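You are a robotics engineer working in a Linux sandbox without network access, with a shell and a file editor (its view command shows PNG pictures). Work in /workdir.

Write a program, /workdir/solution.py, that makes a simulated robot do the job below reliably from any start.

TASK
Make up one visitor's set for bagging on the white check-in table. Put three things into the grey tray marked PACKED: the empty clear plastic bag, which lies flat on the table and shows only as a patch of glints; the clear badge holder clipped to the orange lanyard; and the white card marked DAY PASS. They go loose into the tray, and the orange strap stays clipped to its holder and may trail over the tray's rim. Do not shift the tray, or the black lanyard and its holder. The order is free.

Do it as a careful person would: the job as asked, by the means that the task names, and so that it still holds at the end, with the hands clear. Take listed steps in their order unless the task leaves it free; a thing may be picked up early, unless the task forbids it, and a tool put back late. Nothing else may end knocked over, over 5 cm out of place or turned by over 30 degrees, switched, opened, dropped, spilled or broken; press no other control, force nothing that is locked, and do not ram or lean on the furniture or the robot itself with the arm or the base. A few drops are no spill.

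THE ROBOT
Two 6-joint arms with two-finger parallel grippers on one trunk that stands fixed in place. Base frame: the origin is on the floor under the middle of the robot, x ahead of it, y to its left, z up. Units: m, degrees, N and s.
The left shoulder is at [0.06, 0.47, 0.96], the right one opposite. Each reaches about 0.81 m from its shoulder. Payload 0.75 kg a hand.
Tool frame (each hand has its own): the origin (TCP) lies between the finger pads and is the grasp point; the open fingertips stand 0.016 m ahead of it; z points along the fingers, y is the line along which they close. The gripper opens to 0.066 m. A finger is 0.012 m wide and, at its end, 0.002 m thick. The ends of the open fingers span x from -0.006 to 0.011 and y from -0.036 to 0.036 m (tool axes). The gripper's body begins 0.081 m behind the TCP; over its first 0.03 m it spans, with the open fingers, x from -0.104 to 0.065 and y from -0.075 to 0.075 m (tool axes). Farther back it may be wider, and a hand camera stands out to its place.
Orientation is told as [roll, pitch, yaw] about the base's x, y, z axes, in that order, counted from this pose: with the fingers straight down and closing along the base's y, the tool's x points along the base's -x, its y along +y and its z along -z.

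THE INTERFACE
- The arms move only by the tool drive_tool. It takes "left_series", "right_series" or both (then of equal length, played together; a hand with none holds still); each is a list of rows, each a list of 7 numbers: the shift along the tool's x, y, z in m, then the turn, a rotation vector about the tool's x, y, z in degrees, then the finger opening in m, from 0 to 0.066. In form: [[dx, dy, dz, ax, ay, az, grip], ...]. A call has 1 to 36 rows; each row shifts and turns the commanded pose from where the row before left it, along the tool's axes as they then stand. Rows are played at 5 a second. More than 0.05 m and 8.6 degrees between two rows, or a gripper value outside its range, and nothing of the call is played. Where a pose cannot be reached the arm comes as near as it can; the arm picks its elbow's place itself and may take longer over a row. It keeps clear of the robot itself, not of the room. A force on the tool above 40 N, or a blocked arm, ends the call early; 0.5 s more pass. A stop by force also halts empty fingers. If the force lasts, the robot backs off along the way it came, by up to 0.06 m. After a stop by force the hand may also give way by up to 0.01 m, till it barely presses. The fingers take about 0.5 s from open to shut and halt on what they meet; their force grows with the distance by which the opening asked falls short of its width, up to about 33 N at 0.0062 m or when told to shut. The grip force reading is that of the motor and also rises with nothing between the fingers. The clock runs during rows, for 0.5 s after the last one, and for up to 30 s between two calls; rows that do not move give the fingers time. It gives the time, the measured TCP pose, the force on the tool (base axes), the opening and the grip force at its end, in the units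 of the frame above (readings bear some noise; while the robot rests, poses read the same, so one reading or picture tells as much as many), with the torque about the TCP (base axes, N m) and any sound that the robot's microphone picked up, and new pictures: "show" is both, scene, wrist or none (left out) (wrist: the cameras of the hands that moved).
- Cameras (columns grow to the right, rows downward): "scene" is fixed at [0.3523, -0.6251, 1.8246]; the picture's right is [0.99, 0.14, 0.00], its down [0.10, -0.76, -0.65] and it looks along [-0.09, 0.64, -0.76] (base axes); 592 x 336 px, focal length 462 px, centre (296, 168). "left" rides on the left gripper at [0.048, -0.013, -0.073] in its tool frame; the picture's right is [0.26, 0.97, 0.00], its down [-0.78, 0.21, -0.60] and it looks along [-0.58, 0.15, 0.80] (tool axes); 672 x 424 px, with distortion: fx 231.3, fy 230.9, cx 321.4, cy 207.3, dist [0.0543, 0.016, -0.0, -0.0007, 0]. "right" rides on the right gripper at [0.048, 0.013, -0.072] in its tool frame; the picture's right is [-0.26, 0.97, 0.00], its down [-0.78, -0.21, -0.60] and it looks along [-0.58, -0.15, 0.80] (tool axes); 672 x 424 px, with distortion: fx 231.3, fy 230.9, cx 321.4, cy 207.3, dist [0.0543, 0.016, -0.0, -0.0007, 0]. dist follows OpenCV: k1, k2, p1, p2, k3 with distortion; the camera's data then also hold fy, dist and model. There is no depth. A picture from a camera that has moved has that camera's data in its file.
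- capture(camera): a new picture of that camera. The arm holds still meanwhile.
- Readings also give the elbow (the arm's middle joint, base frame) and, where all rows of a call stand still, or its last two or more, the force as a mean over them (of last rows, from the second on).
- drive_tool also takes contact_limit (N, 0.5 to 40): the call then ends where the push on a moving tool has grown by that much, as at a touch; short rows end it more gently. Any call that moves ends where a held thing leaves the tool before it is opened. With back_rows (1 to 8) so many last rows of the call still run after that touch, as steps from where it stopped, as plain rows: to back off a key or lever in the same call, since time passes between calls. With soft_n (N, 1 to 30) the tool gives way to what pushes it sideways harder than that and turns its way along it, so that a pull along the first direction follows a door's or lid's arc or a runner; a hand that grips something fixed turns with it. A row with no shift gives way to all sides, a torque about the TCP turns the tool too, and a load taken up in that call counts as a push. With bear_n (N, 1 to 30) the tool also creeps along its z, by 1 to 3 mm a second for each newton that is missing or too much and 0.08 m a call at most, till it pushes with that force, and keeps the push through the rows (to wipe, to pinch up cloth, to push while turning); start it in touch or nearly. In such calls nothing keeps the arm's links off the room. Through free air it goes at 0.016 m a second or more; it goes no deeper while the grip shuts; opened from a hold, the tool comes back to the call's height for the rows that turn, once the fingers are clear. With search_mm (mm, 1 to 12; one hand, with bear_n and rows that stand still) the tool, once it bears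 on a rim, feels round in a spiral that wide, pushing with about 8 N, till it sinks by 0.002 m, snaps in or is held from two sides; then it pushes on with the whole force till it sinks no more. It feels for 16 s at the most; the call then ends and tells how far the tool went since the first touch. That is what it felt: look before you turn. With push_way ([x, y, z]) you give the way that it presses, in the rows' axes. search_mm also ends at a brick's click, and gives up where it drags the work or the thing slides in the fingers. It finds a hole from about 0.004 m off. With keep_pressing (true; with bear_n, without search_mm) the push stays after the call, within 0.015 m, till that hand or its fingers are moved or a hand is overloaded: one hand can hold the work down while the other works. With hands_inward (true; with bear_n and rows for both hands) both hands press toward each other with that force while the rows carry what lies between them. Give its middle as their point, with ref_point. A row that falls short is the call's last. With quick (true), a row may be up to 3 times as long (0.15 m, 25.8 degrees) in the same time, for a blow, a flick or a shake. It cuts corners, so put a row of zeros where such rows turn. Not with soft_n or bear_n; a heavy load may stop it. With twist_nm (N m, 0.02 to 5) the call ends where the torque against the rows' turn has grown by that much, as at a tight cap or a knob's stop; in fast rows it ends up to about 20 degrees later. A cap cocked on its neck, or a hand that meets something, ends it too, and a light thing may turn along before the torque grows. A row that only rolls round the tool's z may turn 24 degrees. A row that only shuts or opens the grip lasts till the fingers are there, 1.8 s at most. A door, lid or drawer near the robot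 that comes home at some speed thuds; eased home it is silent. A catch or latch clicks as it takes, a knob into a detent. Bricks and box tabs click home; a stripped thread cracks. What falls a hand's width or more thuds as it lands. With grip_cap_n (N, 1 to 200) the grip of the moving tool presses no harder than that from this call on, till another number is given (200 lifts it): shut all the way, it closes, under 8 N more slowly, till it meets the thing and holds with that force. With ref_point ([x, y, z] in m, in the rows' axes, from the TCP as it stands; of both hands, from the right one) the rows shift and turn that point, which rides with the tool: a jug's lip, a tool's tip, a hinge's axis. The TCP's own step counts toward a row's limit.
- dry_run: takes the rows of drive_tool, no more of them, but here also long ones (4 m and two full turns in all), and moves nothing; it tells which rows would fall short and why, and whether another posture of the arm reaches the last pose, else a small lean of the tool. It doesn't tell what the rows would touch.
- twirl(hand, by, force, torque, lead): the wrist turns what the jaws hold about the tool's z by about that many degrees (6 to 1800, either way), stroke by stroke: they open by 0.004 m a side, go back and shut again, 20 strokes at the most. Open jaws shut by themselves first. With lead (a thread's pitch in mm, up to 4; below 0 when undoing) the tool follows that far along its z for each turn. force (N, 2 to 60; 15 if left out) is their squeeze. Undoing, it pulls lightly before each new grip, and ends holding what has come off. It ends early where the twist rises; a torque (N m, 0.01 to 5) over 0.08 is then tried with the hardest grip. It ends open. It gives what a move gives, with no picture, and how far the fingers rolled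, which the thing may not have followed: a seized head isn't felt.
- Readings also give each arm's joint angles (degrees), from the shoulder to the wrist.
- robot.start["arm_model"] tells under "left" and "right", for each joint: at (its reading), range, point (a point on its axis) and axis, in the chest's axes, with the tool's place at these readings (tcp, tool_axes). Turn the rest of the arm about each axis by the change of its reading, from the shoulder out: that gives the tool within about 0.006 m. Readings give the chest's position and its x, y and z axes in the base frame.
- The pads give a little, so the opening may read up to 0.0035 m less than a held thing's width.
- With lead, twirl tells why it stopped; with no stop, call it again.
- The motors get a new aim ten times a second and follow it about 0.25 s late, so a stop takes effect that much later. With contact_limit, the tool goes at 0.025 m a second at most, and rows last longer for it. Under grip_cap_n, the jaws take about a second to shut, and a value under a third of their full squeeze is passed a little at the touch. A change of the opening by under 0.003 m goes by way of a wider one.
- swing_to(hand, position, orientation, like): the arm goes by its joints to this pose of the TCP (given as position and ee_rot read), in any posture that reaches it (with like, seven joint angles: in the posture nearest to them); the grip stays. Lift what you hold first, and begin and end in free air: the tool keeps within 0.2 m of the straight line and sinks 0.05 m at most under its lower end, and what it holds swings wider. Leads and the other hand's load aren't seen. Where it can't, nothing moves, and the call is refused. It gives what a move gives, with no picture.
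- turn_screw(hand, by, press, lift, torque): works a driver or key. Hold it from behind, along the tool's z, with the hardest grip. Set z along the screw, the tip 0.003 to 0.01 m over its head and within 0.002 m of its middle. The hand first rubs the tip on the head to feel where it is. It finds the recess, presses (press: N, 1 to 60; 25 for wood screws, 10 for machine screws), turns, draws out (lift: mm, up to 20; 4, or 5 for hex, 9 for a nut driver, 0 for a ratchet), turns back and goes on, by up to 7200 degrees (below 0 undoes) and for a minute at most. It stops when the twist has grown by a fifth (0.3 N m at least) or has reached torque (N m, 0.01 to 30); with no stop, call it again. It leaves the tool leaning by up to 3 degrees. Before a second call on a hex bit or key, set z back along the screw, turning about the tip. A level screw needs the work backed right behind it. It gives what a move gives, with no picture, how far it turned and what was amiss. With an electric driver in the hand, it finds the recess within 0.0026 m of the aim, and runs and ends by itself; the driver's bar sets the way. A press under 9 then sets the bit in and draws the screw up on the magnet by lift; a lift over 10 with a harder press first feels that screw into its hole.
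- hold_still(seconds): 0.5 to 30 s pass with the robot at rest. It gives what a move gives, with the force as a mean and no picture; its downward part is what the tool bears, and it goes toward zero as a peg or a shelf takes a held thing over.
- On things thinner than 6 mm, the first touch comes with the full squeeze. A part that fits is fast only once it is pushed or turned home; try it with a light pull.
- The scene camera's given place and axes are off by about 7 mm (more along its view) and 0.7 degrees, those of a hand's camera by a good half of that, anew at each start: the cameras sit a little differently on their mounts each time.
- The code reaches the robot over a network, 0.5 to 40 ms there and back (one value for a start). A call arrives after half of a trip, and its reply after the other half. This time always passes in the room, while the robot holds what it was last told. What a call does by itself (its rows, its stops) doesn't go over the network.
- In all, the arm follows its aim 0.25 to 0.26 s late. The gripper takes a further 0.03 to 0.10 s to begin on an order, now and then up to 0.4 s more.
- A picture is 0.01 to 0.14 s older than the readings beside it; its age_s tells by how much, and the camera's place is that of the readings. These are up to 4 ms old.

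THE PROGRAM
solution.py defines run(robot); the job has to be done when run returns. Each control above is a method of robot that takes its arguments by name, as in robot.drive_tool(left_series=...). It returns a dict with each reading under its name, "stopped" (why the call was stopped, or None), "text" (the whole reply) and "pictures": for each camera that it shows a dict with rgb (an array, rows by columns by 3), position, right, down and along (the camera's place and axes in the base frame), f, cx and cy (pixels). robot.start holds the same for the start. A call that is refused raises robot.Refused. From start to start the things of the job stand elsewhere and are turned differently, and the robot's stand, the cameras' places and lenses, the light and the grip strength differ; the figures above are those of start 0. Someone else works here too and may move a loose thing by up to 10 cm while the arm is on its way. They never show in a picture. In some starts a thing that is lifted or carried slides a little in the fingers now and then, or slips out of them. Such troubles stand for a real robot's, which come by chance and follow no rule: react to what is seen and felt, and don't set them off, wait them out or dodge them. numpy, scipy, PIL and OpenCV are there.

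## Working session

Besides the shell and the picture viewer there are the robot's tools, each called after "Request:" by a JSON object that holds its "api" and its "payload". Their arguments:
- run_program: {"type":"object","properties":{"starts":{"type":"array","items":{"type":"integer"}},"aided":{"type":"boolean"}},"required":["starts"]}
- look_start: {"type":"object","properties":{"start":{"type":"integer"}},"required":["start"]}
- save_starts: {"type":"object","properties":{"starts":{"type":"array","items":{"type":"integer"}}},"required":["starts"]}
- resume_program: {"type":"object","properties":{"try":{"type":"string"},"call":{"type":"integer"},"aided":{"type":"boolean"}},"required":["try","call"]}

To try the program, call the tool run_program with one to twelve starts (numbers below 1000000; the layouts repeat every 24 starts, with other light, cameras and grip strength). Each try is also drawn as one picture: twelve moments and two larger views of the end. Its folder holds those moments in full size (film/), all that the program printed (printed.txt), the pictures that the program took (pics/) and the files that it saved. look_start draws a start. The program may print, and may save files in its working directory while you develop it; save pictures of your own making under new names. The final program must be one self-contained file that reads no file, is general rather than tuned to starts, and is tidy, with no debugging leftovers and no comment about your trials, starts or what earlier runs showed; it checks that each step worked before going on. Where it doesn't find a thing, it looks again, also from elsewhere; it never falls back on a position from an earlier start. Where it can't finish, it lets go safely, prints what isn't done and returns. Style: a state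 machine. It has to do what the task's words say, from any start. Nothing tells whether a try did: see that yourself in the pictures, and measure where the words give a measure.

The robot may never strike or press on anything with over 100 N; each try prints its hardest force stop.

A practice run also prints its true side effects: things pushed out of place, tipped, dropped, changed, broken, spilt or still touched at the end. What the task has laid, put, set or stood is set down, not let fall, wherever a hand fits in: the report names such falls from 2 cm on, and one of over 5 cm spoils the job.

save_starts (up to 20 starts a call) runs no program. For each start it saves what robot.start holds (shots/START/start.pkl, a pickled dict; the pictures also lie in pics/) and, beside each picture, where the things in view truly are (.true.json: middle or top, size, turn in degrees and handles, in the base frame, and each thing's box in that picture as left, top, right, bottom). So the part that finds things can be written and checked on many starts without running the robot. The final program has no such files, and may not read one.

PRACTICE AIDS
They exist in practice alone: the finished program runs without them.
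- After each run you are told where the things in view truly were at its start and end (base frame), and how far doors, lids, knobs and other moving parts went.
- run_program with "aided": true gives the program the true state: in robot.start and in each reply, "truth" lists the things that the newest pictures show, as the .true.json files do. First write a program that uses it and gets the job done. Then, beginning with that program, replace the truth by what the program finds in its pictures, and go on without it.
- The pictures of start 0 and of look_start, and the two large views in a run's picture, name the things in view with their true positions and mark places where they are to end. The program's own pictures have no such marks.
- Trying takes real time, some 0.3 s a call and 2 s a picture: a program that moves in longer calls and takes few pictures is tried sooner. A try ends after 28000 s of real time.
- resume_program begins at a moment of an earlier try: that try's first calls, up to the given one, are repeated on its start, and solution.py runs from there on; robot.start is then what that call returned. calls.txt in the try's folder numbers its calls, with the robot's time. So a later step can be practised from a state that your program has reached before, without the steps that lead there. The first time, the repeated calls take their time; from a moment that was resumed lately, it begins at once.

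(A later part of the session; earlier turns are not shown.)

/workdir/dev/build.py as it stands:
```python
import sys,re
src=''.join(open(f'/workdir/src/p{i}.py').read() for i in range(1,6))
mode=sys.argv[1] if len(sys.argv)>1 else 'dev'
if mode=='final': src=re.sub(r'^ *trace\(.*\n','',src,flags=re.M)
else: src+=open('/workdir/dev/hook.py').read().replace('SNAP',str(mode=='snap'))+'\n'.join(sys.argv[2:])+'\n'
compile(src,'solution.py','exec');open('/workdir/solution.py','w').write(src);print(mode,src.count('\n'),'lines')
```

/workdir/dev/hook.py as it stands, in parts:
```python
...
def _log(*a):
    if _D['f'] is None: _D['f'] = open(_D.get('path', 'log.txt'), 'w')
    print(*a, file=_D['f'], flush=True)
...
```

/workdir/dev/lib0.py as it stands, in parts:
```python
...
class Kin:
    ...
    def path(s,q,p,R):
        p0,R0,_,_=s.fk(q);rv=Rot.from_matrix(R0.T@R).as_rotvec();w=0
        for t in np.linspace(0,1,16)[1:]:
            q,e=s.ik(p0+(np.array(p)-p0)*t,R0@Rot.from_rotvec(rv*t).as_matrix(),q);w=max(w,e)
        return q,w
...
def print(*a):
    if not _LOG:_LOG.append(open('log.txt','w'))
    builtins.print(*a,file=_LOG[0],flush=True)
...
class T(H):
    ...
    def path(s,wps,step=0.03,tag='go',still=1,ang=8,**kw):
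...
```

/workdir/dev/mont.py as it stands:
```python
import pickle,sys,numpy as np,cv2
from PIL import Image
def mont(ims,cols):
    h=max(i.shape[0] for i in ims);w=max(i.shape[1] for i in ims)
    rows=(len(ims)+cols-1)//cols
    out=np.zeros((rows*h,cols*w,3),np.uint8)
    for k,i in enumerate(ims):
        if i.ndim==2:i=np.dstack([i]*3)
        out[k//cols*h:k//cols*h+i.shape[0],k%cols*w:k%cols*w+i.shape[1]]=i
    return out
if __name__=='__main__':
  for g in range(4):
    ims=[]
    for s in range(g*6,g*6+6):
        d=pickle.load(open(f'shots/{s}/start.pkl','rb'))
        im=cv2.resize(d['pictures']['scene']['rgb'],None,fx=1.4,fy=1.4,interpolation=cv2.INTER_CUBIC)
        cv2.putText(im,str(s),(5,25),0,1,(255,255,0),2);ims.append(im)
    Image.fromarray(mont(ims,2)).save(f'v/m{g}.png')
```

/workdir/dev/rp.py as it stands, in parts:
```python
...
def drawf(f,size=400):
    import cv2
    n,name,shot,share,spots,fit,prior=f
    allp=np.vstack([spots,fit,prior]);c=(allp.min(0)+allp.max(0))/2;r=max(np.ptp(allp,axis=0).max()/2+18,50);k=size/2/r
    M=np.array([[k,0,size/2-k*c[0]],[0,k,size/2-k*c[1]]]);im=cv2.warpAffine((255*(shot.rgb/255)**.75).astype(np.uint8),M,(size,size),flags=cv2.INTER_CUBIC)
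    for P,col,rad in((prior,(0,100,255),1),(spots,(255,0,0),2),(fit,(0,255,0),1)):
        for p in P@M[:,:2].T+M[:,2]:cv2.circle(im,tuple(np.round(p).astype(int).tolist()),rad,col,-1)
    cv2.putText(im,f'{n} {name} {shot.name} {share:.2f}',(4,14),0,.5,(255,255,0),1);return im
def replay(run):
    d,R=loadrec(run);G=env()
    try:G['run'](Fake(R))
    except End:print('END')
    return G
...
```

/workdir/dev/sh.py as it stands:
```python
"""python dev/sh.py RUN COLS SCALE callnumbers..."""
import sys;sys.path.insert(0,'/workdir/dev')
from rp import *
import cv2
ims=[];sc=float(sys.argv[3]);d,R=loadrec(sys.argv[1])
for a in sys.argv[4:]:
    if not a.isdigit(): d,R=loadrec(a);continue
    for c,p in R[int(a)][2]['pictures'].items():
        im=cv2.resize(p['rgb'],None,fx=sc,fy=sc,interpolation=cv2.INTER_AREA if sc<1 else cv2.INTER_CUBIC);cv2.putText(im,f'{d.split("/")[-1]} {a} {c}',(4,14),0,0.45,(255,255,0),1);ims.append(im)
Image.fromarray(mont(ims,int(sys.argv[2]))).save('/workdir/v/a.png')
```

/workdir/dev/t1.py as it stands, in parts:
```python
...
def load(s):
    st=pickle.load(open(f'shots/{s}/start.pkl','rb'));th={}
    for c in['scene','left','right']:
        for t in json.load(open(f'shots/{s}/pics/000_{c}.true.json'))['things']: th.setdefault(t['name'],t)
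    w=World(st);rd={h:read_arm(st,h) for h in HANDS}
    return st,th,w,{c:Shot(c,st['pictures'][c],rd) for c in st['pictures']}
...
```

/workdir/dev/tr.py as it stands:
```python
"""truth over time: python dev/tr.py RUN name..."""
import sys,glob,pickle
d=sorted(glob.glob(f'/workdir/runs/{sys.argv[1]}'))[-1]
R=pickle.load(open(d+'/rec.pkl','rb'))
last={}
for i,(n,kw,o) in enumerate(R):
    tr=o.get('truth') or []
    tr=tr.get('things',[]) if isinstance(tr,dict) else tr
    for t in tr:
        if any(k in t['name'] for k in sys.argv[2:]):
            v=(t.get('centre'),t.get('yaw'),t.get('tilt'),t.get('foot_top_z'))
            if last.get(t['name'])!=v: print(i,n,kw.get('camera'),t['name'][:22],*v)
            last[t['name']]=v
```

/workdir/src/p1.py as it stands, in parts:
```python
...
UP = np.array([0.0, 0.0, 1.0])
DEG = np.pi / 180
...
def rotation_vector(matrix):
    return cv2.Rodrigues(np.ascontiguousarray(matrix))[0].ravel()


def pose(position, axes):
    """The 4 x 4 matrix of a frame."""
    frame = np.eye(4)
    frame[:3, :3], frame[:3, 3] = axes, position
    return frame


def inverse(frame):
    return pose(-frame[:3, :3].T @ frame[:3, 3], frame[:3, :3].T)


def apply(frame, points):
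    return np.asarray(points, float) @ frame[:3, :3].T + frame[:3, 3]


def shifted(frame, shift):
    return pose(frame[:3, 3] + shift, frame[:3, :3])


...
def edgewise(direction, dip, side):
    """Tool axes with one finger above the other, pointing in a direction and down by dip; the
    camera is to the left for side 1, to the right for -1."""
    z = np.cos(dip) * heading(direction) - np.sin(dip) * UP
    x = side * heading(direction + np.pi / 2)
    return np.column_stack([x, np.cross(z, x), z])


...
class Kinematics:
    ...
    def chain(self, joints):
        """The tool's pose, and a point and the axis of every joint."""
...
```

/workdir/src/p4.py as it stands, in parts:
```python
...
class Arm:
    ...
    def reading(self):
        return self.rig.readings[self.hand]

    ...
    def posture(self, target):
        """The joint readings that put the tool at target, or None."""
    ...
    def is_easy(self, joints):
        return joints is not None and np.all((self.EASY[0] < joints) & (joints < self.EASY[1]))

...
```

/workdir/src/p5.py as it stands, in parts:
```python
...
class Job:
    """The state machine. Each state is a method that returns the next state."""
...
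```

```bash
cd /workdir; python dev/lg.py 015_start5 2 | awk '/^PINCH_BAG/,/^(RECOVER|LAY_BAG)/' | cut -c1-150; python dev/tr.py 015_start5 "bag" | head -30; python dev/lg.py 015_start11 1 | cut -c1-250
```

```text
PINCH_BAG bag [-7 -13 -2] tray [-12 26 -2] edge 0.2867 -1.6 h 0.9425 [-0.9 -0.3 -0.6 6.4 1.6 1.6]
   45 l 8r t=69.7 p=[0.5964 0.2219 1.0537] r=[7.0 -20.4 -28.9] F=[-5.6 3.7 2.0] w=0.0501 g=0.1
   46 l 5r t=71.2 p=[0.6192 0.2099 0.9901] r=[7.3 -20.6 -30.3] F=[-4.2 2.1 2.6] w=0.0501 g=0.1
   47 l 6r t=72.9 p=[0.6205 0.2084 0.9713] r=[7.4 -20.5 -30.9] F=[31.8 -15.4 7.2] w=0.0501 g=0.0
   48 l 5r t=74.4 p=[0.6187 0.2077 0.9599] r=[7.2 -20.9 -31.3] F=[29.0 -15.0 7.4] w=0.0501 g=0.0
   49 l 2r t=75.3 p=[0.6187 0.2073 0.9599] r=[7.5 -21.4 -31.6] F=[27.1 -12.7 9.2] w=0.0501 g=0.0
   50 l 2r t=76.2 p=[0.6188 0.2066 0.96] r=[7.7 -21.8 -31.8] F=[26.7 -12.0 8.4] w=0.0501 g=0.2
   51 l 4r t=87.9 p=[0.6161 0.2052 0.9607] r=[7.4 -21.5 -32.0] F=[-3.3 2.4 -2.5] w=0.0 g=0.0
   52 l 10r t=90.4 p=[0.5965 0.2201 1.048] r=[7.1 -20.2 -29.7] F=[-25.6 12.1 -13.5] w=0.0 g=0.1
   53 l 0r t=91.4 p=[0.5967 0.2202 1.0484] r=[7.1 -20.2 -29.7] F=[-24.1 12.2 -12.2] w=0.0 g=0.1
   54 l 0r t=92.5 p=[0.5968 0.2202 1.0486] r=[7.1 -20.3 -29.7] F=[-21.2 10.4 -11.5] w=0.0 g=0.0
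   55 l 0r t=93.5 p=[0.5969 0.2203 1.0488] r=[7.1 -20.3 -29.7] F=[-19.2 8.9 -10.0] w=0.0 g=0.0
RECOVER bag [9 10 -2] tray [-12 26 -2] edge 0.2866 -1.6 h 0.9422 [-1. -0.1 -0.6 6.4 1.7 1.6]
PINCH_BAG bag [-12 -15 -8] tray [-13 25 -2] edge 0.2865 -1.6 h 0.9422 [-1. -0.2 -0.6 6.4 1.5 1.2]
   71 l 10r t=115.7 p=[0.5764 0.1949 1.0478] r=[6.7 -18.5 -47.0] F=[-28.5 14.7 -14.5] w=0.0501 g=0.1
   72 l 5r t=117.2 p=[0.5986 0.1836 0.988] r=[7.1 -18.7 -47.7] F=[2.1 -1.7 6.1] w=0.0501 g=0.0
   73 l 6r t=118.9 p=[0.5978 0.1828 0.968] r=[7.0 -18.5 -48.4] F=[31.1 -16.8 5.2] w=0.0501 g=0.1
   74 l 5r t=120.4 p=[0.5969 0.1833 0.9573] r=[7.2 -18.9 -48.5] F=[28.9 -14.2 6.5] w=0.0501 g=0.1
   75 l 2r t=121.3 p=[0.5972 0.1829 0.9577] r=[7.3 -19.1 -48.9] F=[26.5 -14.5 7.2] w=0.0501 g=0.0
   76 l 2r t=122.3 p=[0.5974 0.1825 0.9576] r=[7.4 -19.3 -49.2] F=[26.4 -14.5 8.3] w=0.0501 g=0.2
   77 l 4r t=138.2 p=[0.5953 0.1819 0.9573] r=[7.5 -19.3 -49.4] F=[8.3 -4.4 2.4] w=0.0 g=0.0
   78 l 10r t=140.7 p=[0.5768 0.1945 1.0441] r=[6.4 -18.3 -47.2] F=[-24.1 11.9 -12.9] w=0.0 g=0.1
   79 l 0r t=141.7 p=[0.5769 0.1945 1.0444] r=[6.4 -18.3 -47.2] F=[-22.1 11.2 -12.3] w=0.0 g=0.1
   80 l 0r t=142.7 p=[0.577 0.1948 1.0448] r=[6.4 -18.4 -47.2] F=[-19.0 10.2 -10.4] w=0.0 g=0.0
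   81 l 0r t=143.7 p=[0.5771 0.1948 1.045] r=[6.5 -18.4 -47.2] F=[-18.8 9.2 -8.9] w=0.0 g=0.1
RECOVER bag [1 6 -8] tray [-13 25 -2] edge 0.2864 -1.6 h 0.9422 [-1. -0.1 -0.6 6.3 1.5 1.2]
PINCH_BAG bag [2 -12 14] tray [-13 25 -2] edge 0.2861 -1.6 h 0.9423 [-1. -0.2 -0.6 6.5 1.4 1.1]
   97 l 13r t=166.5 p=[0.5751 0.1815 1.0458] r=[6.1 -21.2 -63.1] F=[-10.6 4.5 -2.7] w=0.0501 g=0.0
   98 l 5r t=168.0 p=[0.5978 0.1687 0.9858] r=[6.7 -21.6 -63.7] F=[7.4 -3.6 8.3] w=0.0501 g=0.1
   99 l 6r t=169.7 p=[0.5976 0.1678 0.9683] r=[6.7 -21.6 -64.4] F=[28.5 -14.5 5.2] w=0.0501 g=0.0
   100 l 7r t=171.6 p=[0.5978 0.1665 0.9543] r=[6.9 -21.9 -65.0] F=[6.1 -2.2 10.1] w=0.0498 g=0.1
   101 l 2r t=172.5 p=[0.5988 0.1658 0.9543] r=[7.3 -22.1 -65.4] F=[11.9 -4.6 13.7] w=0.0501 g=0.0
   102 l 3r t=173.7 p=[0.5974 0.1652 0.9542] r=[7.6 -22.6 -65.7] F=[22.2 -10.7 6.7] w=0.0501 g=0.1
   103 l 4r t=181.8 p=[0.5956 0.1634 0.9544] r=[7.4 -22.6 -65.7] F=[11.5 -4.9 3.3] w=0.0018 g=4.8
   104 l 9r t=184.1 p=[0.5748 0.1803 1.0432] r=[5.9 -21.1 -63.6] F=[-5.4 0.9 -11.2] w=0.0018 g=4.6
LAY_BAG bag [23 -21 14] tray [-13 25 -2] edge 0.2861 -1.7 h 0.9424 [-1. -0.1 -0.6 6.5 1.4 1. ]
0 start None plastic bag [0.618, 0.213, 0.941] None None None
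50 drive_tool None plastic bag [0.619, 0.212, 0.941] None None None
51 drive_tool None plastic bag [0.605, 0.188, 0.941] None None None
52 drive_tool None plastic bag [0.602, 0.19, 0.941] None None None
75 drive_tool None plastic bag [0.602, 0.189, 0.941] None None None
76 drive_tool None plastic bag [0.603, 0.188, 0.941] None None None
77 drive_tool None plastic bag [0.59, 0.168, 0.941] None None None
78 drive_tool None plastic bag [0.589, 0.169, 0.941] None None None
100 drive_tool None plastic bag [0.59, 0.168, 0.941] None None None
101 drive_tool None plastic bag [0.591, 0.167, 0.941] None None None
102 drive_tool None plastic bag [0.59, 0.167, 0.941] None None None
103 drive_tool None plastic bag [0.592, 0.162, 0.952] None None None
104 drive_tool None plastic bag [0.568, 0.178, 1.038] None None None
105 drive_tool None plastic bag [0.407, 0.082, 1.045] None None None
106 drive_tool None plastic bag [0.411, 0.077, 0.982] None None None
107 drive_tool None plastic bag [0.411, 0.078, 0.964] None None None
108 drive_tool None plastic bag [0.411, 0.085, 0.954] None None None
131 drive_tool None plastic bag [0.402, 0.086, 0.954] None None None
132 drive_tool None plastic bag [0.392, 0.088, 0.954] None None None
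=== 015_start11
0 start <SURV> |1sc |2l |3ri f0.93/30 f1.00/30 e0.96/110 T0.79 t1.00/80 C0.99 c0.99/79 H0.5 h0.97/39 <CHOO> <SEAR> |4sc C0.99 c1.00/80
INSPECT card [4 12 2] tray [7 18 0] edge 0.2505 -0.2 h 0.9401 [0. 0. 0. 0. 0. 0.] |6l t0.79/38s23.5u9 |8l t0.66/35u32 |11l C0.71 c1.00/67s20.6u6
INSPECT card [33 -29 3] tray [9 -44 3] edge 0.2723 -0.9 h 0.9489 [-1.4 0.9 -0.3 4.4 -5.7 5.7] |13l C0.86 c1.00/76s38.2 |15l C0.87 c0.96/79s29.1u5 t0.78/29u77 |17l c1.00/76u38 e1.00/58
SLIDE card [-1 -30 0] tray [-16 -36 -2] edge 0.2528 0.7 h 0.9458 [-1. 0.5 -0.3 4.9 -2.3 1.7] |26l
INSPECT card [-1 -28 0] tray [-17 -36 -2] edge 0.2526 0.7 h 0.9455 [-1. 0.5 -0.4 4.8 -2.2 1.7] |29l C0.99 c1.00/80s8.6u22 |31l c1.00/78u17 e1.00/57u6
SLIDE card [2 -17 0] tray [-21 -29 -2] edge 0.2502 0.3 h 0.9432 [-0.6 0.6 -0.8 3.7 -0.4 1.9] |38l
INSPECT card [1 -17 0] tray [-21 -29 -2] edge 0.2497 0.3 h 0.9422 [-0.6 0.6 -0.9 3.7 -0.2 1.8] |41l C0.94 c1.00/79 |43l c0.99/78u7 e1.00/56
SLIDE card [1 -12 0] tray [-21 -26 -2] edge 0.2483 0.0 h 0.9415 [-0.7 0.7 -1. 3.3 0.4 1.5] |50l
INSPECT card [1 -14 1] tray [-22 -27 -2] edge 0.2482 0.0 h 0.9409 [-0.7 0.7 -1. 3.4 0.5 1.5] |55l C0.94 c0.96/75 t1.00/33u28 e1.00/52
PINCH_FLAT card [-3 -11 0] tray [2 -13 2] edge 0.2475 -0.1 h 0.9423 [-0.7 0.3 -0.7 3.2 0.6 1.3] |57l t1.00/40 c1.00/73s8.0u11
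LAY_FLAT card [-3 -5 0] tray [-2 -3 0] edge 0.2490 -0.1 h 0.9433 [-0.6 0.2 -0.8 2. 1.1 1.4] <CONF> |70l t0.90/42s5.5 C1.02 <CHOO> <SEAR> |71sc B14
INSPECT bag [6 -3 -15] tray [0 -4 0] edge 0.2492 -0.0 h 0.9446 [-0.6 -0.2 -0.8 2. 1. 1.5] |73l B79
PINCH_BAG bag [-2 2 0] tray [0 -4 0] edge 0.2492 -0.0 h 0.9446 [-0.6 -0.2 -0.8 2. 1. 1.5]
LAY_BAG bag [6 -2 0] tray [0 -4 0] edge 0.2491 -0.0 h 0.9446 [-0.6 -0.2 -0.8 2. 1. 1.5] <CONF> |88l t0.98/41 B43 <CHOO> <SEAR> |89sc H0.53 h0.97/39
INSPECT holder [-5 -1 0] tray [0 -4 0] edge 0.2492 -0.0 h 0.9444 [-0.6 -0.3 -0.7 2. 0.9 1.6] |92ri t1.00/42 |94ri t1.00/36u5 |97ri H0.57 h1.00/51 t1.00/35 e0.93/27
PINCH_FLAT holder [3 -1 0] tray [3 0 0] edge 0.2525 0.3 h 0.9457 [-0.2 -0.7 -0.1 -0.2 -0.2 -2.2] |99ri t1.00/35 h0.98/52
LAY_FLAT holder [0 -4 0] tray [2 -1 0] edge 0.2509 0.2 h 0.9465 [-0.1 -1. -0.1 -0.3 0.3 -1.9] <CONF> |112ri t0.90/35 H0.47 <CHOO>
FINISH holder [-142 -238 -16] tray [2 -1 0] edge 0.2506 0.1 h 0.9468 [ 0. -1. -0.1 -0.3 0.4 -1.7]
cpu 6.902166291 
 The day pass ok;The plastic bag ok;The orange lanyard's badge holder ok;
```

```bash
cd /workdir; cat dev/rp.py; python dev/lg.py 015_start5 1 | cut -c1-260
```

```text
"""replay: python dev/rp.py RUN [names of follows to draw] ; uses recorded replies"""
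import sys,glob,pickle,os
sys.path.insert(0,'/workdir/dev')
from mont import mont
from PIL import Image
import numpy as np
def loadrec(run):
    d=sorted(glob.glob(f'/workdir/runs/{run}')+glob.glob(f'/workdir/runs/{run}_*'))[-1]
    R=pickle.load(open(d+'/rec.pkl','rb'));files=[f for f in sorted(glob.glob(d+'/pics/*.png')) if '/000_' not in f]
    for n,kw,o in R:
        for c,p in o['pictures'].items():
            f=f'{d}/pics/000_{c}.png' if n=='start' else files.pop(0);assert c in os.path.basename(f)
            p['rgb']=np.array(Image.open(f).convert('RGB'))
    return d,R
class End(BaseException):pass
class Fake:
    class Refused(Exception):pass
    def __init__(s,R):s.R=R;s.i=0;s.start=s.last=R[0][2]
    def capture(s,camera):
        while True:
            s.i+=1
            if s.i>=len(s.R):raise End
            n,kw,o=s.R[s.i]
            if 'left_position' in o:s.last=o
            if n=='capture' and kw['camera']==camera:return {**s.last,**o}
    def drive_tool(s,**kw):
        while s.i+1<len(s.R) and s.R[s.i+1][0]=='snap':s.i+=1
        if s.i+1<len(s.R) and s.R[s.i+1][0] in('drive_tool','hold_still'):s.i+=1;s.last=s.R[s.i][2];return s.last
        return {**s.last,'stopped':None}
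    hold_still=drive_tool
def env():
    G={}
    for i in range(1,6):exec(compile(open(f'/workdir/src/p{i}.py').read(),f'src/p{i}.py','exec'),G)
    exec(open('/workdir/dev/hook.py').read().replace('SNAP','False'),G);G['_D']['path']='/workdir/v/replay.txt';return G
def drawf(f,size=400):
    import cv2
    n,name,shot,share,spots,fit,prior=f
    allp=np.vstack([spots,fit,prior]);c=(allp.min(0)+allp.max(0))/2;r=max(np.ptp(allp,axis=0).max()/2+18,50);k=size/2/r
    M=np.array([[k,0,size/2-k*c[0]],[0,k,size/2-k*c[1]]]);im=cv2.warpAffine((255*(shot.rgb/255)**.75).astype(np.uint8),M,(size,size),flags=cv2.INTER_CUBIC)
    for P,col,rad in((prior,(0,100,255),1),(spots,(255,0,0),2),(fit,(0,255,0),1)):
        for p in P@M[:,:2].T+M[:,2]:cv2.circle(im,tuple(np.round(p).astype(int).tolist()),rad,col,-1)
    cv2.putText(im,f'{n} {name} {shot.name} {share:.2f}',(4,14),0,.5,(255,255,0),1);return im
def replay(run):
    d,R=loadrec(run);G=env()
    try:G['run'](Fake(R))
    except End:print('END')
    return G
if __name__=='__main__':
    G=replay(sys.argv[1])
    if sys.argv[2:]:Image.fromarray(mont([drawf(f) for f in G['_D']['fo'] if f[1] in sys.argv[2:]][:16],4)).save('/workdir/v/a.png')
=== 015_start5
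0 start <SURV> |1sc |2l |3ri f1.00/30s5.4 f1.00/30 e0.93/100 T0.57 t0.91/52 C0.64 c0.96/51 H0.46 h1.00/38 <CHOO> <SEAR> |4sc C0.63 c0.98/51
INSPECT card [11 -9 0] tray [13 -25 -1] edge 0.3098 0.5 h 0.9401 [-0. -0. 0. -0. -0. -0.] |6l t0.68/28u7 |8l t0.40/23 |11l C0.9 c0.99/74 |13l c1.00/56 e1.00/53
SLIDE card [-1 -11 -1] tray [-7 28 -2] edge 0.2915 -1.4 h 0.9401 [-0.8 -0.2 -0. 6. 0.4 1.8] |19l c1.00/31
INSPECT card [1 -11 -1] tray [-8 25 -2] edge 0.2918 -1.3 h 0.9414 [-0.9 -0.2 -0.3 6.3 0.4 1.8] |24l C0.98 c1.00/80 e1.00/44
PINCH_FLAT card [-2 -12 -2] tray [-9 25 -2] edge 0.2923 -1.2 h 0.9416 [-0.9 -0.2 -0.4 6.5 0.5 1.9] |26l t1.00/40 c1.00/70u15
LAY_FLAT card [-7 -15 -2] tray [-12 26 -2] edge 0.2867 -1.6 h 0.9425 [-0.9 -0.3 -0.6 6.4 1.6 1.6] <CONF> |39l t0.61/31s17.7u21 C1.01 <CHOO> <SEAR> |40sc |42l B31
INSPECT bag [-21 3 23] tray [-12 26 -2] edge 0.2867 -1.6 h 0.9425 [-0.9 -0.3 -0.6 6.4 1.6 1.6] |44l B64
PINCH_BAG bag [-7 -13 -2] tray [-12 26 -2] edge 0.2867 -1.6 h 0.9425 [-0.9 -0.3 -0.6 6.4 1.6 1.6]
RECOVER bag [9 10 -2] tray [-12 26 -2] edge 0.2866 -1.6 h 0.9422 [-1. -0.1 -0.6 6.4 1.7 1.6] <CONF> |61l t0.57/33s23.7 B29 |63l t0.36/18 B6 |65l t0.94/16u5 B7 <SEAR> |66sc |68l B34
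INSPECT bag [-10 -11 -7] tray [-13 25 -2] edge 0.2865 -1.6 h 0.9422 [-1. -0.2 -0.6 6.4 1.5 1.2] |70l B39
PINCH_BAG bag [-12 -15 -8] tray [-13 25 -2] edge 0.2865 -1.6 h 0.9422 [-1. -0.2 -0.6 6.4 1.5 1.2]
RECOVER bag [1 6 -8] tray [-13 25 -2] edge 0.2864 -1.6 h 0.9422 [-1. -0.1 -0.6 6.3 1.5 1.2] <CONF> |87l t0.62/33s23.2u33 B25 |89l t0.38/18 B7 |91l t0.94/16 B18 <SEAR> |92sc |94l B28
INSPECT bag [-13 -18 0] tray [-13 25 -2] edge 0.2861 -1.6 h 0.9423 [-1. -0.2 -0.6 6.5 1.4 1.1] |96l B56
PINCH_BAG bag [2 -12 14] tray [-13 25 -2] edge 0.2861 -1.6 h 0.9423 [-1. -0.2 -0.6 6.5 1.4 1.1]
LAY_BAG bag [23 -21 14] tray [-13 25 -2] edge 0.2861 -1.7 h 0.9424 [-1. -0.1 -0.6 6.5 1.4 1. ] <CONF> |111l t0.58/30s14.8 B30 <CHOO> <SEAR> |112sc H0.44 h0.97/37
INSPECT holder [-12 3 0] tray [-13 25 -2] edge 0.2861 -1.7 h 0.9424 [-1. -0.1 -0.6 6.5 1.4 1. ] |115ri t1.00/42u11 |117ri t0.97/39s5.2u13 |120ri H0.59 h0.98/50 t1.00/20u11 e1.00/46u21
PINCH_FLAT holder [-3 14 2] tray [-10 19 1] edge 0.2920 1.7 h 0.9407 [ 2.3 0.3 0.2 -1.2 -1.9 5.2] |122ri t1.00/40 h0.98/45u10
LAY_FLAT holder [-9 8 1] tray [-15 14 0] edge 0.2873 1.4 h 0.9417 [ 2.3 -0.3 0.2 -1. -0.7 5.7] <CONF> |135ri t0.79/35u8 H0.38 <CHOO>
FINISH holder [-120 -220 6] tray [-13 16 0] edge 0.2888 1.5 h 0.9426 [ 2.1 -0.3 0.1 -1.1 -0.8 5.5]
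cpu 7.584645437 
 pinch_bag (plastic bag): the fingers shut on nothing
pinch_bag (plastic bag): the fingers shut on nothing
The day pass ok;The plastic bag ok;The orange lanyard's badge holder ok;
```

```bash
cd /workdir; cat > dev/rq.py <<'E'
"""python dev/rq.py name count RUN... : first follows of that name in several runs"""
import sys;sys.path.insert(0,'/workdir/dev')
from rp import *
ims=[]
for r in sys.argv[3:]:
    G=replay(r);ims+=[drawf(f,420) for f in G['_D']['fo'] if f[1]==sys.argv[1]][:int(sys.argv[2])]
Image.fromarray(mont(ims,int(sys.argv[2]))).save('/workdir/v/a.png')
E
python dev/rq.py tray 3 015_start5 015_start11
```

```text
pinch_bag (plastic bag): the fingers shut on nothing
pinch_bag (plastic bag): the fingers shut on nothing
The day pass is in the tray.
The plastic bag is in the tray.
The orange lanyard's badge holder is in the tray.
The day pass is in the tray.
The plastic bag is in the tray.
The orange lanyard's badge holder is in the tray.
```

View /workdir/v/a.png

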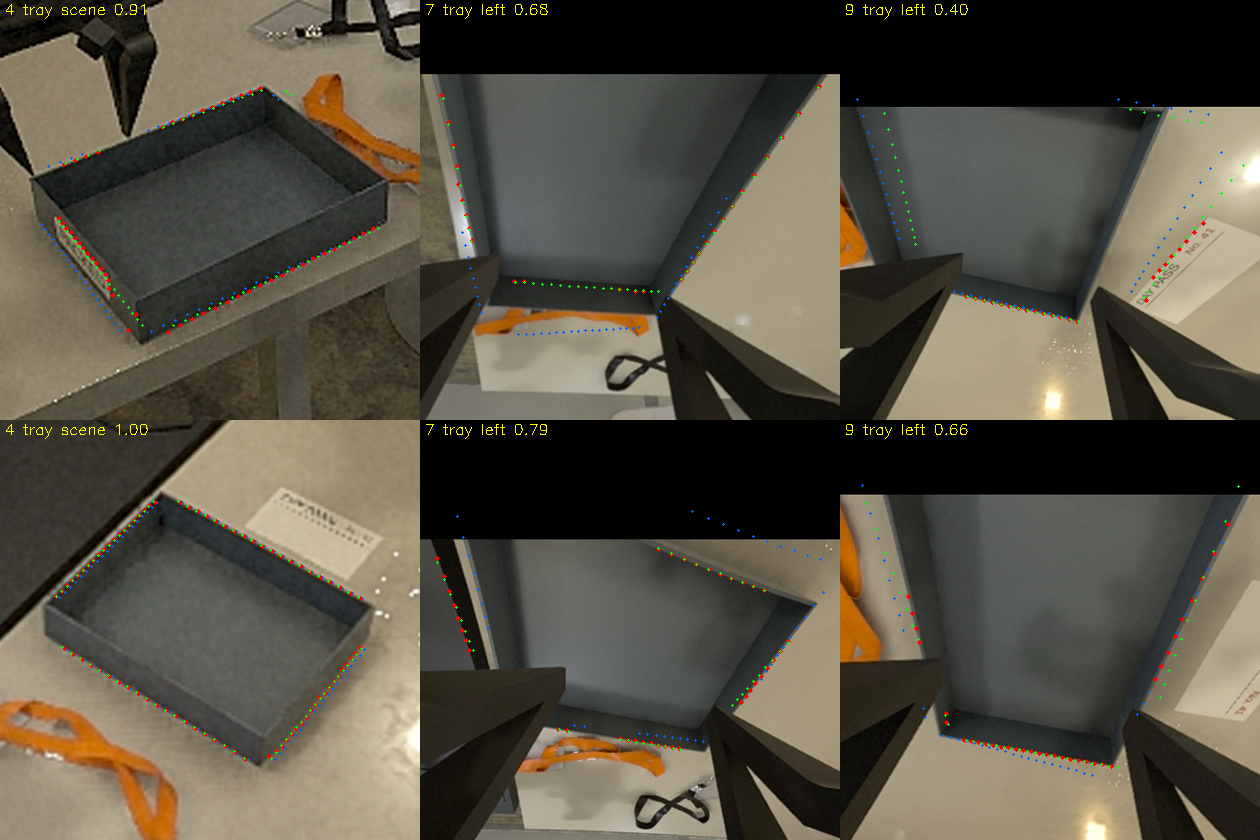

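View /workdir/runs/015_start4/film.png

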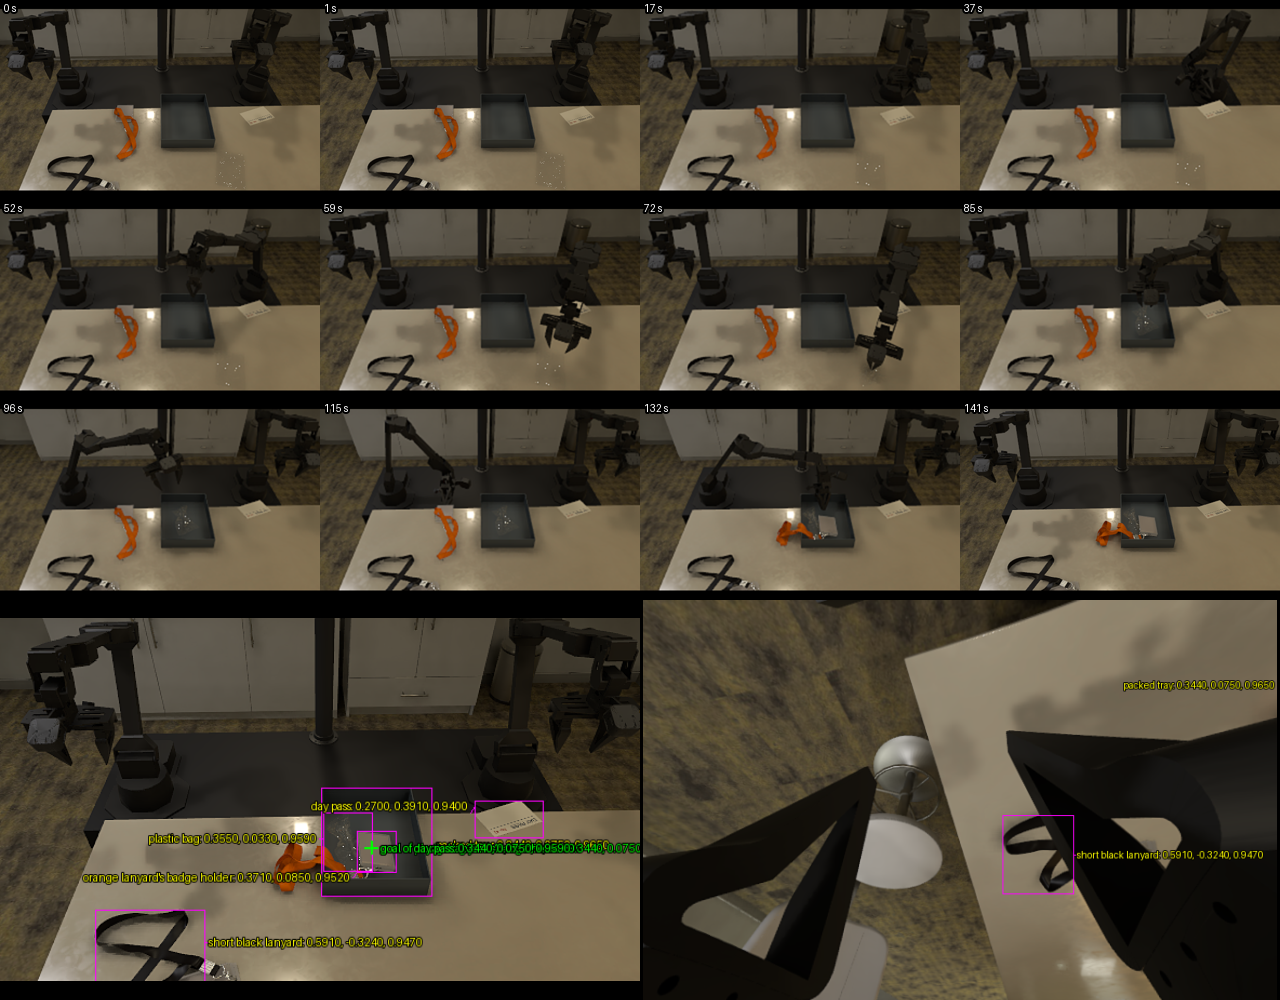

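```bash
cd /workdir; cat dev/pl.py; python - <<'E'
import pickle,numpy as np
s=pickle.load(open('shots/0/start.pkl','rb'))
m=s['arm_model']['left']
for k,v in m.items(): print(k,v)
E
```

```text
"""offline planning test with a perfect robot and true things"""
import sys,json,time;sys.path.insert(0,'/workdir/dev')
from rp import *
from multiprocessing import Pool
G=env();G['_D']['path']='/dev/null';globals().update({k:v for k,v in G.items() if not k.startswith('__')})
np.set_printoptions(precision=0)
LOW=np.array([-175,-104,2,-175,-105,-175])*DEG;HIGH=np.array([175,70,178,175,126,175])*DEG
def truth(s):
    th={}
    for c in['scene','left','right']:
        for t in json.load(open(f'/workdir/shots/{s}/pics/000_{c}.true.json'))['things']: th.setdefault(t['name'],t)
    return th
def one(a):
    s,seed=a;rng=np.random.default_rng(seed*100+s);st=pickle.load(open(f'/workdir/shots/{s}/start.pkl','rb'));th=truth(s)
    class Ro: start=st
    j=Job(Ro);w=j.world;T=th['packed tray'];out=[];k=1 if seed else 0
    w.state[w.slot['tray']]=[*T['centre'][:2],(T['yaw']+90)*DEG]+k*rng.normal(0,.006,3);H=th["orange lanyard's badge holder"]
    w.state[w.slot['edge']]=[H['centre'][0]-.032+k*rng.normal(0,.004),0]
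    for h in HANDS:w.state[w.slot[h+' joints']]=k*w.OFFSETS*rng.normal(0,1.1,6)
    w.touched=lambda*a:None;j.is_in_place=lambda*a:True
    low={'c':1}
    for arm in j.arms.values():
        def play(rows,arm=arm,**o):
            q=arm.reading.joints
            for r,t in rows:
                assert np.linalg.norm(r[:3])<.05 and np.linalg.norm(r[3:6])<8.6,r
                q2=arm.kinematics.solve(t,q)
                if (q2 is None or np.any(q2<LOW) or np.any(q2>HIGH)) and 'LIMIT' not in str(out):out.append('LIMIT %s %s'%(sys._getframe(2).f_code.co_name+'<'+sys._getframe(3).f_code.co_name,None if q2 is None else np.nonzero((q2<LOW)|(q2>HIGH))[0]))
                q=q if q2 is None else q2
                low['c']=min(low['c'],w.tray_clearance(apply(w.correction(arm.hand,q)@t,np.vstack([hand_points(r[6]),arm.load[:0 if j.name=='bag' else None]]))))
            j.rig.readings[arm.hand]=Reading(arm.aim,q,arm.opening,30)
        arm.play=play;arm.row=lambda a,b,c,o=arm.row:(o(a,b,c),a);arm.holds=lambda:True;arm.touch_down=lambda t,arm=arm:arm.move(t);arm.empty_squeeze=25
    j.rig.look=lambda c:None
    for n,t in(('card',th['day pass']),('bag',th['plastic bag']),('holder',H)):
        j.name=n;r=Rectangle(np.r_[t['centre'][:2],.94],t.get('yaw',166)*DEG,SIZES[n]);t0=time.process_time();low['c']=1
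        for _ in range(50 if seed>1 else 0):
            m=r.moved(heading(rng.uniform(0,7))*rng.uniform(.04,.1))._replace(yaw=r.yaw+rng.normal(0,.2))
            if w.inset(m.centre)>.03 and w.thing('tray').distance(m.surface()).min()>.003:r=m;break
        j.thing=r;ph='view'
        try:
            j.use(j.hand_for(r.centre))
            for tu in(-45,45):j.arm.view(w.thing('tray').centre,.19,tu*DEG)
            j.arm.view(r.centre,.16,j.arm.side*30*DEG)
            if n=='bag':ph='pinch';j.pinch_bag();ph='lay';j.lay_bag();e=''
            else:
                e=''
                if not edge_pinch(j.arm,j.thing):ph='slide';j.slide();e='s';j.arm.view(j.thing.centre,.16,j.arm.side*30*DEG)
                ph='pinch';assert j.pinch_flat()==State.LAY_FLAT;ph='lay';f=laying_plan(j.arm,.005 if n=='card' else .011,HANG[n])[0];j.lay_flat()
                e+='%d/%d@%d'%(np.arcsin(-f[0][2,2])/DEG+.5,np.arcsin(-f[-1][2,2])/DEG+.5,bearing(f[0][:,2])/DEG)
            ph='confirm';j.arm.view(w.thing('tray').centre,.19,0)
            out.append(f"{n[0]}{j.arm.hand[0]} {e} c{low['c']*1000:.0f}")
        except Exception as e:
            out.append(f'{n} FAIL {ph} {e!r} {r.centre[:2]*1000} {r.yaw/DEG:.0f}');j.arm.load=j.arm.load[:0]
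    return f'{s}.{seed} '+' | '.join(dict.fromkeys(out))
if __name__=='__main__':
    seeds=list(map(int,sys.argv[1:]))
    for l in Pool(2).imap(one,[(s,k) for k in seeds for s in range(24)]):
        if len(seeds)==1:print(l);continue
        h,l=l.split(' ',1);b=[p for p in l.split(' | ') if 'FAIL' in p or 'LIMIT' in p or any(f'c{i} ' in p+' ' for i in range(8))]
        if b:print(h,*b,flush=True)
at [49.26, 4.83, 0.0, 60.89, -0.05, 114.77, 49.21]
range [[-175.0, 175.0], [-104.0, 70.0], [0.0, 0.0], [2.0, 178.0], [-175.0, 175.0], [-105.0, 126.0], [-175.0, 175.0]]
point [[0.06, 0.47, -0.048], [0.06, 0.47, 0.0], [0.06, 0.47, 0.0], [0.1152, 0.4059, 0.2939], [0.2342, 0.2678, 0.3761], [0.2937, 0.1987, 0.4173], [0.2932, 0.1994, 0.3125]]
axis [[0.0, 0.0, -1.0], [0.7577, 0.6527, 0.0], [0.0, 0.0, 0.0], [0.7577, 0.6527, 0.0], [-0.5949, 0.6907, -0.4111], [0.7574, 0.6529, 0.0008], [0.005, -0.007, 1.0]]
slides [False, False, False, False, False, False, False]
tcp [0.2928, 0.2001, 0.2175]
tool_axes [[-1.0, -0.0003, 0.0042], [-0.0003, 1.0, 0.007], [-0.0042, 0.007, -1.0]]
```

```bash
cd /workdir; cat > dev/x_dry.py <<'E'
def _run(robot):
    j=Job(robot);out=[]
    for hand,ys in(('left',[.2,.28,.32,.36,.4,.44,.5,.56,.62,.68]),('right',[-.1,-.28,-.36])):
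        arm=j.arms[hand]
        for y in ys:
            for d in(-15,0,20,40):
                for x in(.18,.23,.28):
                    T=pose([x,y,.945],edgewise(arm.side*d*DEG,12*DEG,arm.side));q=arm.posture(T)
                    if not arm.is_easy(q):continue
                    way=[arm.kinematics.chain(k)[0] for k in np.linspace(arm.reading.joints,arm.posture(shifted(T,.06*UP)),6)[1:]]+[T]
                    rows=[];a=arm.aim
                    for b in way:
                        s=inverse(a)@b;a=b;rows.append(np.r_[s[:3,3],rotation_vector(s[:3,:3])/DEG,.04].tolist())
                    t=robot.r.dry_run(**{hand+'_series':rows})['text']
                    _log(hand,x,y,d,np.round(q/DEG),np.round((apply(T,arm.kinematics.wrist)-arm.kinematics.shoulder)*1000),t.replace('\n',' / ')[:330])
                    if 'short' not in t:break
E
python dev/build.py dev "$(cat dev/x_dry.py)"
```

```text
dev 1419 lines
```

Request:
{"api": "run_program", "payload": {"starts": [4], "aided": true}}

```text
start 4: the program ran to its end; ended at 2 s after 40 calls; force stops 0; side effects: none; picture: runs/016_start4/film.png
truly, at the start (base frame, m): plastic bag middle [0.568, 0.213, 0.941], its own corners [[0.628, 0.147, 0.943], [0.652, 0.244, 0.941], [0.509, 0.279, 0.94], [0.485, 0.182, 0.941]], 100% lying open; packed tray middle [0.344, 0.075, 0.965], turned -91.0 degrees; orange lanyard's badge holder middle [0.282, -0.18, 0.942], turned 180.0 degrees; day pass middle [0.31, 0.392, 0.94], turned -70.0 degrees; swivel ring middle [0.355, -0.17, 0.942], turned to 0.0 degrees (shut 0.0, open 360.0); tape crimp middle [0.373, -0.163, 0.942], turned to -0.6 degrees (shut -170.0, open 170.0); orange lanyard middle [0.388, -0.161, 0.947], its own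 corners [[0.391, -0.166, 0.941], [0.391, -0.166, 0.943], [0.384, -0.148, 0.943], [0.384, -0.148, 0.941]], 75% lying open; short black lanyard middle [0.591, -0.324, 0.947], its own corners [[0.603, -0.23, 0.944], [0.621, -0.238, 0.946], [0.603, -0.23, 0.946], [0.621, -0.238, 0.944]], 80% lying open
truly, at the end (base frame, m): plastic bag middle [0.568, 0.213, 0.941], its own corners [[0.628, 0.147, 0.943], [0.652, 0.244, 0.941], [0.509, 0.279, 0.94], [0.485, 0.182, 0.941]], 100% lying open; packed tray middle [0.344, 0.075, 0.965], turned -91.0 degrees; orange lanyard's badge holder middle [0.282, -0.18, 0.942], turned 180.0 degrees; day pass middle [0.31, 0.392, 0.94], turned -70.0 degrees; swivel ring middle [0.355, -0.17, 0.942], turned to 0.0 degrees (shut 0.0, open 360.0); tape crimp middle [0.373, -0.163, 0.942], turned to -0.6 degrees (shut -170.0, open 170.0); orange lanyard middle [0.388, -0.161, 0.947], its own corners [[0.391, -0.166, 0.941], [0.391, -0.166, 0.943], [0.384, -0.148, 0.943], [0.384, -0.148, 0.941]], 75% lying open; short black lanyard middle [0.591, -0.324, 0.947], its own corners [[0.603, -0.23, 0.944], [0.621, -0.238, 0.946], [0.603, -0.23, 0.946], [0.621, -0.238, 0.944]], 80% lying open
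truly, parts that move: swivel ring turns from 0 (shut) to 360 (open) degrees: 0 at the start, 0 to 0 on the way, 0 at the end; tape crimp turns from -170 (shut) to 170 (open) degrees: -0.6 at the start, -0.6 to -0.6 on the way, -0.6 at the end
```

```bash
cd /workdir; cut -c1-300 runs/016_start4/log.txt | head -8; wc runs/016_start4/log.txt
```

```text
  0 start 
left 0.18 0.2 -15 [107.   6. 146. -82.  81.  62.] [ -69. -220.   27.] every row is in reach
left 0.18 0.2 0 [106.  12. 136. -70.  88.  59.] [ -76. -270.   27.] every row is in reach
left 0.18 0.2 20 [101.  20. 122. -58.  98.  57.] [ -64. -337.   27.] every row is in reach
left 0.18 0.2 40 [ 94.  27. 109. -48. 109.  58.] [ -30. -396.   27.] every row is in reach
left 0.18 0.28 -15 [116.  -4. 161. -75.  83.  68.] [ -69. -140.   27.] every row is in reach
left 0.18 0.28 0 [112.   3. 151. -65.  88.  66.] [ -76. -190.   27.] every row is in reach
left 0.18 0.28 20 [104.  10. 139. -55.  96.  65.] [ -64. -257.   27.] every row is in reach
  42 1094 5466 runs/016_start4/log.txt
```

```bash
cd /workdir; cut -c1-260 runs/016_start4/log.txt | tail -34 | sed 's/every row is in reach/OK/'; python - <<'E'
import pickle
R=pickle.load(open('/workdir/runs/015_start4/rec.pkl','rb'))
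print(R[25][2]['left_joint angles'],R[23][2]['left_joint angles'])
E
```

```text
left 0.18 0.28 40 [ 95.  17. 128. -45. 104.  65.] [ -30. -316.   27.] OK
left 0.18 0.32 0 [117.  -2. 159. -61.  89.  69.] [ -76. -150.   27.] OK
left 0.18 0.32 20 [106.   6. 147. -52.  95.  68.] [ -64. -217.   27.] OK
left 0.18 0.32 40 [ 96.  12. 136. -44. 101.  68.] [ -30. -276.   27.] OK
left 0.18 0.36 0 [124.  -7. 165. -54.  91.  72.] [ -76. -110.   27.] left hand would fall short: row 6 (row 6: the arm would meet the robot's body; short by 0.061 m and 1.0 degrees; no clear posture reaches the last pose from here; it does with the tool turned
left 0.18 0.36 20 [110.   1. 155. -49.  94.  71.] [ -64. -177.   27.] OK
left 0.18 0.36 40 [ 97.   7. 145. -42.  99.  71.] [ -30. -236.   27.] OK
left 0.18 0.4 20 [115.  -4. 162. -44.  94.  74.] [ -64. -137.   27.] left hand would fall short: row 6 (row 6: the arm would meet the robot's body; short by 0.06 m and 1.0 degrees; no clear posture reaches the last pose from here; it does with the tool turned 
left 0.23 0.4 20 [ 96.  -6. 165. -62.  88.  70.] [ -14. -137.   27.] OK
left 0.18 0.4 40 [ 99.   2. 153. -41.  97.  73.] [ -30. -196.   27.] OK
left 0.18 0.44 40 [101.  -3. 160. -38.  96.  76.] [ -30. -156.   27.] left hand would fall short: row 6 (row 6: the arm would meet the robot's body; short by 0.059 m and 0.0 degrees; no clear posture reaches the last pose from here; it does with the tool turne
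left 0.23 0.44 40 [ 83.  -4. 161. -55.  91.  71.] [  20. -156.   27.] OK
left 0.18 0.56 -15 [-116.   -4.  161.   48.   93.  107.] [-69. 140.  27.] left hand would fall short: row 5, 6 (row 5: the arm would meet the robot's body; short by 0.004 m and 11.0 degrees; no clear posture reaches the last pose from here; it does with the to
left 0.23 0.56 -15 [-98.  -6. 164.  65.  87. 110.] [-19. 140.  27.] left hand would fall short: row 5, 6 (row 5: the arm would meet the robot's body; short by 0.013 m and 15.0 degrees; no clear posture reaches the last pose from here; it does with the tool tur
left 0.28 0.56 -15 [-78.  -5. 163.  83.  80. 112.] [ 31. 140.  27.] OK
left 0.18 0.62 -15 [-109.    4.  150.   54.   93.  112.] [-69. 200.  27.] OK
left 0.18 0.62 0 [-117.   -2.  159.   61.   89.  111.] [-76. 150.  27.] left hand would fall short: row 6 (row 6: the arm would meet the robot's body; short by 0.06 m and 2.0 degrees; no clear posture reaches the last pose from here; it does with the tool turn
left 0.23 0.62 0 [-100.   -4.  162.   76.   83.  112.] [-26. 150.  27.] left hand would fall short: row 6 (row 6: the arm would meet the robot's body; short by 0.042 m and 0.0 degrees; no clear posture reaches the last pose from here; it does with the tool tur
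left 0.28 0.62 0 [-81.  -4. 162.  94.  75. 113.] [ 24. 150.  27.] OK
left 0.18 0.68 -15 [-105.   11.  138.   58.   94.  117.] [-69. 260.  27.] OK
left 0.18 0.68 0 [-110.    5.  148.   67.   88.  115.] [-76. 210.  27.] OK
left 0.18 0.68 20 [-114.   -4.  161.   82.   80.  113.] [-64. 143.  27.] OK
right 0.18 -0.1 -15 [102.  18. 126. -85.  79.  53.] [-69. 319.  26.] OK
right 0.18 -0.1 0 [102.  24. 114. -73.  89.  49.] [-75. 370.  26.] OK
right 0.18 -0.1 20 [ 98.  33.  97. -62. 103.  46.] [-64. 437.  26.] OK
right 0.18 -0.1 40 [ 93.  41.  81. -53. 117.  46.] [-30. 496.  26.] OK
right 0.18 -0.28 -15 [116.  -4. 161. -75.  83.  68.] [-69. 139.  26.] OK
right 0.18 -0.28 0 [112.   3. 151. -65.  88.  66.] [-75. 190.  26.] OK
right 0.18 -0.28 20 [104.  10. 139. -55.  96.  65.] [-64. 257.  26.] OK
right 0.18 -0.28 40 [ 95.  17. 128. -45. 104.  65.] [-30. 316.  26.] OK
right 0.18 -0.36 0 [124.  -7. 165. -54.  91.  72.] [-75. 110.  26.] right hand would fall short: row 6 (row 6: the arm would meet the robot's body; short by 0.06 m and 2.0 degrees; no clear posture reaches the last pose from here; it does with the tool turned 
right 0.18 -0.36 20 [110.   1. 155. -49.  94.  71.] [-64. 177.  26.] OK
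right 0.18 -0.36 40 [ 97.   7. 145. -42.  99.  71.] [-30. 236.  26.] OK
cpu 0.432043399
[108.9, -8.1, 0.0, 159.7, -51.2, 99.5, 68.7] [86.8, -37.6, 0.0, 141.5, -44.3, 95.2, 21.9]
```

```bash
cd /workdir; ls runs/015_start0/film; python - <<'E'
import pickle,numpy as np
R=pickle.load(open('/workdir/runs/015_start0/rec.pkl','rb'))
print(len(R[77][1]['right_series']));print(R[77][2]['text'][:900])
for i in(76,77,78):
    tr=R[i][2]['truth'];tr=tr.get('things',[]) if isinstance(tr,dict) else tr
    for t in tr:
        if 'orange' in t['name'] or 'swivel' in t['name'] or 'bag' in t['name']:print(i,t['name'],t.get('centre'),t.get('foot_top_z'))
E
python dev/sh.py 015_start0 2 1 83 59
```

```text
00_0s.png
01_1s.png
02_16s.png
03_33s.png
04_45s.png
05_58s.png
06_70s.png
07_83s.png
08_97s.png
09_117s.png
10_133s.png
11_148s.png
14
clock: 136.7
left_position: [0.2788, 0.4713, 1.1394]
left_ee_rot: [-0.4, -0.2, 0.2]
left_ft_force: [-2.7, -0.4, -3.5]
left_wrist_torque: [-0.06, -0.27, -0.04]
left_width: 0.0659
left_grasp_force: 0.0
left_joint angles: [-0.7, -24.6, 0.0, 98.8, 0.5, 105.6, -0.5]
left_elbow: [-0.0111, 0.469, 1.2579]
right_position: [0.3403, 0.0093, 1.0313]
right_ee_rot: [-49.7, 0.7, 89.1]
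right_ft_force: [3.2, 8.9, 2.2]
right_wrist_torque: [-0.09, 0.05, -0.1]
right_width: 0.0
right_grasp_force: 26.1
right_joint angles: [75.2, 30.0, 0.0, 65.6, -49.9, 76.3, -5.3]
right_elbow: [0.1121, -0.275, 1.19]
right joints allow a turn about the tool's z of: [180.0, -170.0]
chest position: [0.0002, -0.0, 0.9601]
chest axes: [[1.0, 0.0, 0.0], [0.0, 1.0, 0.0], [0.0, 0.0, 1.0]]
stopped in row 14 (right hand): the held thing left the tool; the commanded pose is now the measured one
76 plastic bag [0.359, 0.007, 0.955] None
76 orange lanyard's badge holder [0.376, -0.002, 1.116] [1.082, 1.15]
76 orange lanyard [0.425, -0.089, 0.971] None
76 swivel ring [0.626, -0.202, 0.945] None
77 plastic bag [0.342, 0.008, 0.959] None
77 orange lanyard's badge holder [0.425, 0.045, 0.955] [0.943, 0.967]
77 orange lanyard [0.427, -0.091, 0.959] None
77 swivel ring [0.626, -0.202, 0.945] None
78 plastic bag [0.342, 0.008, 0.959] None
78 orange lanyard's badge holder [0.425, 0.045, 0.955] [0.943, 0.967]
78 orange lanyard [0.427, -0.091, 0.959] None
78 swivel ring [0.626, -0.202, 0.945] None
```

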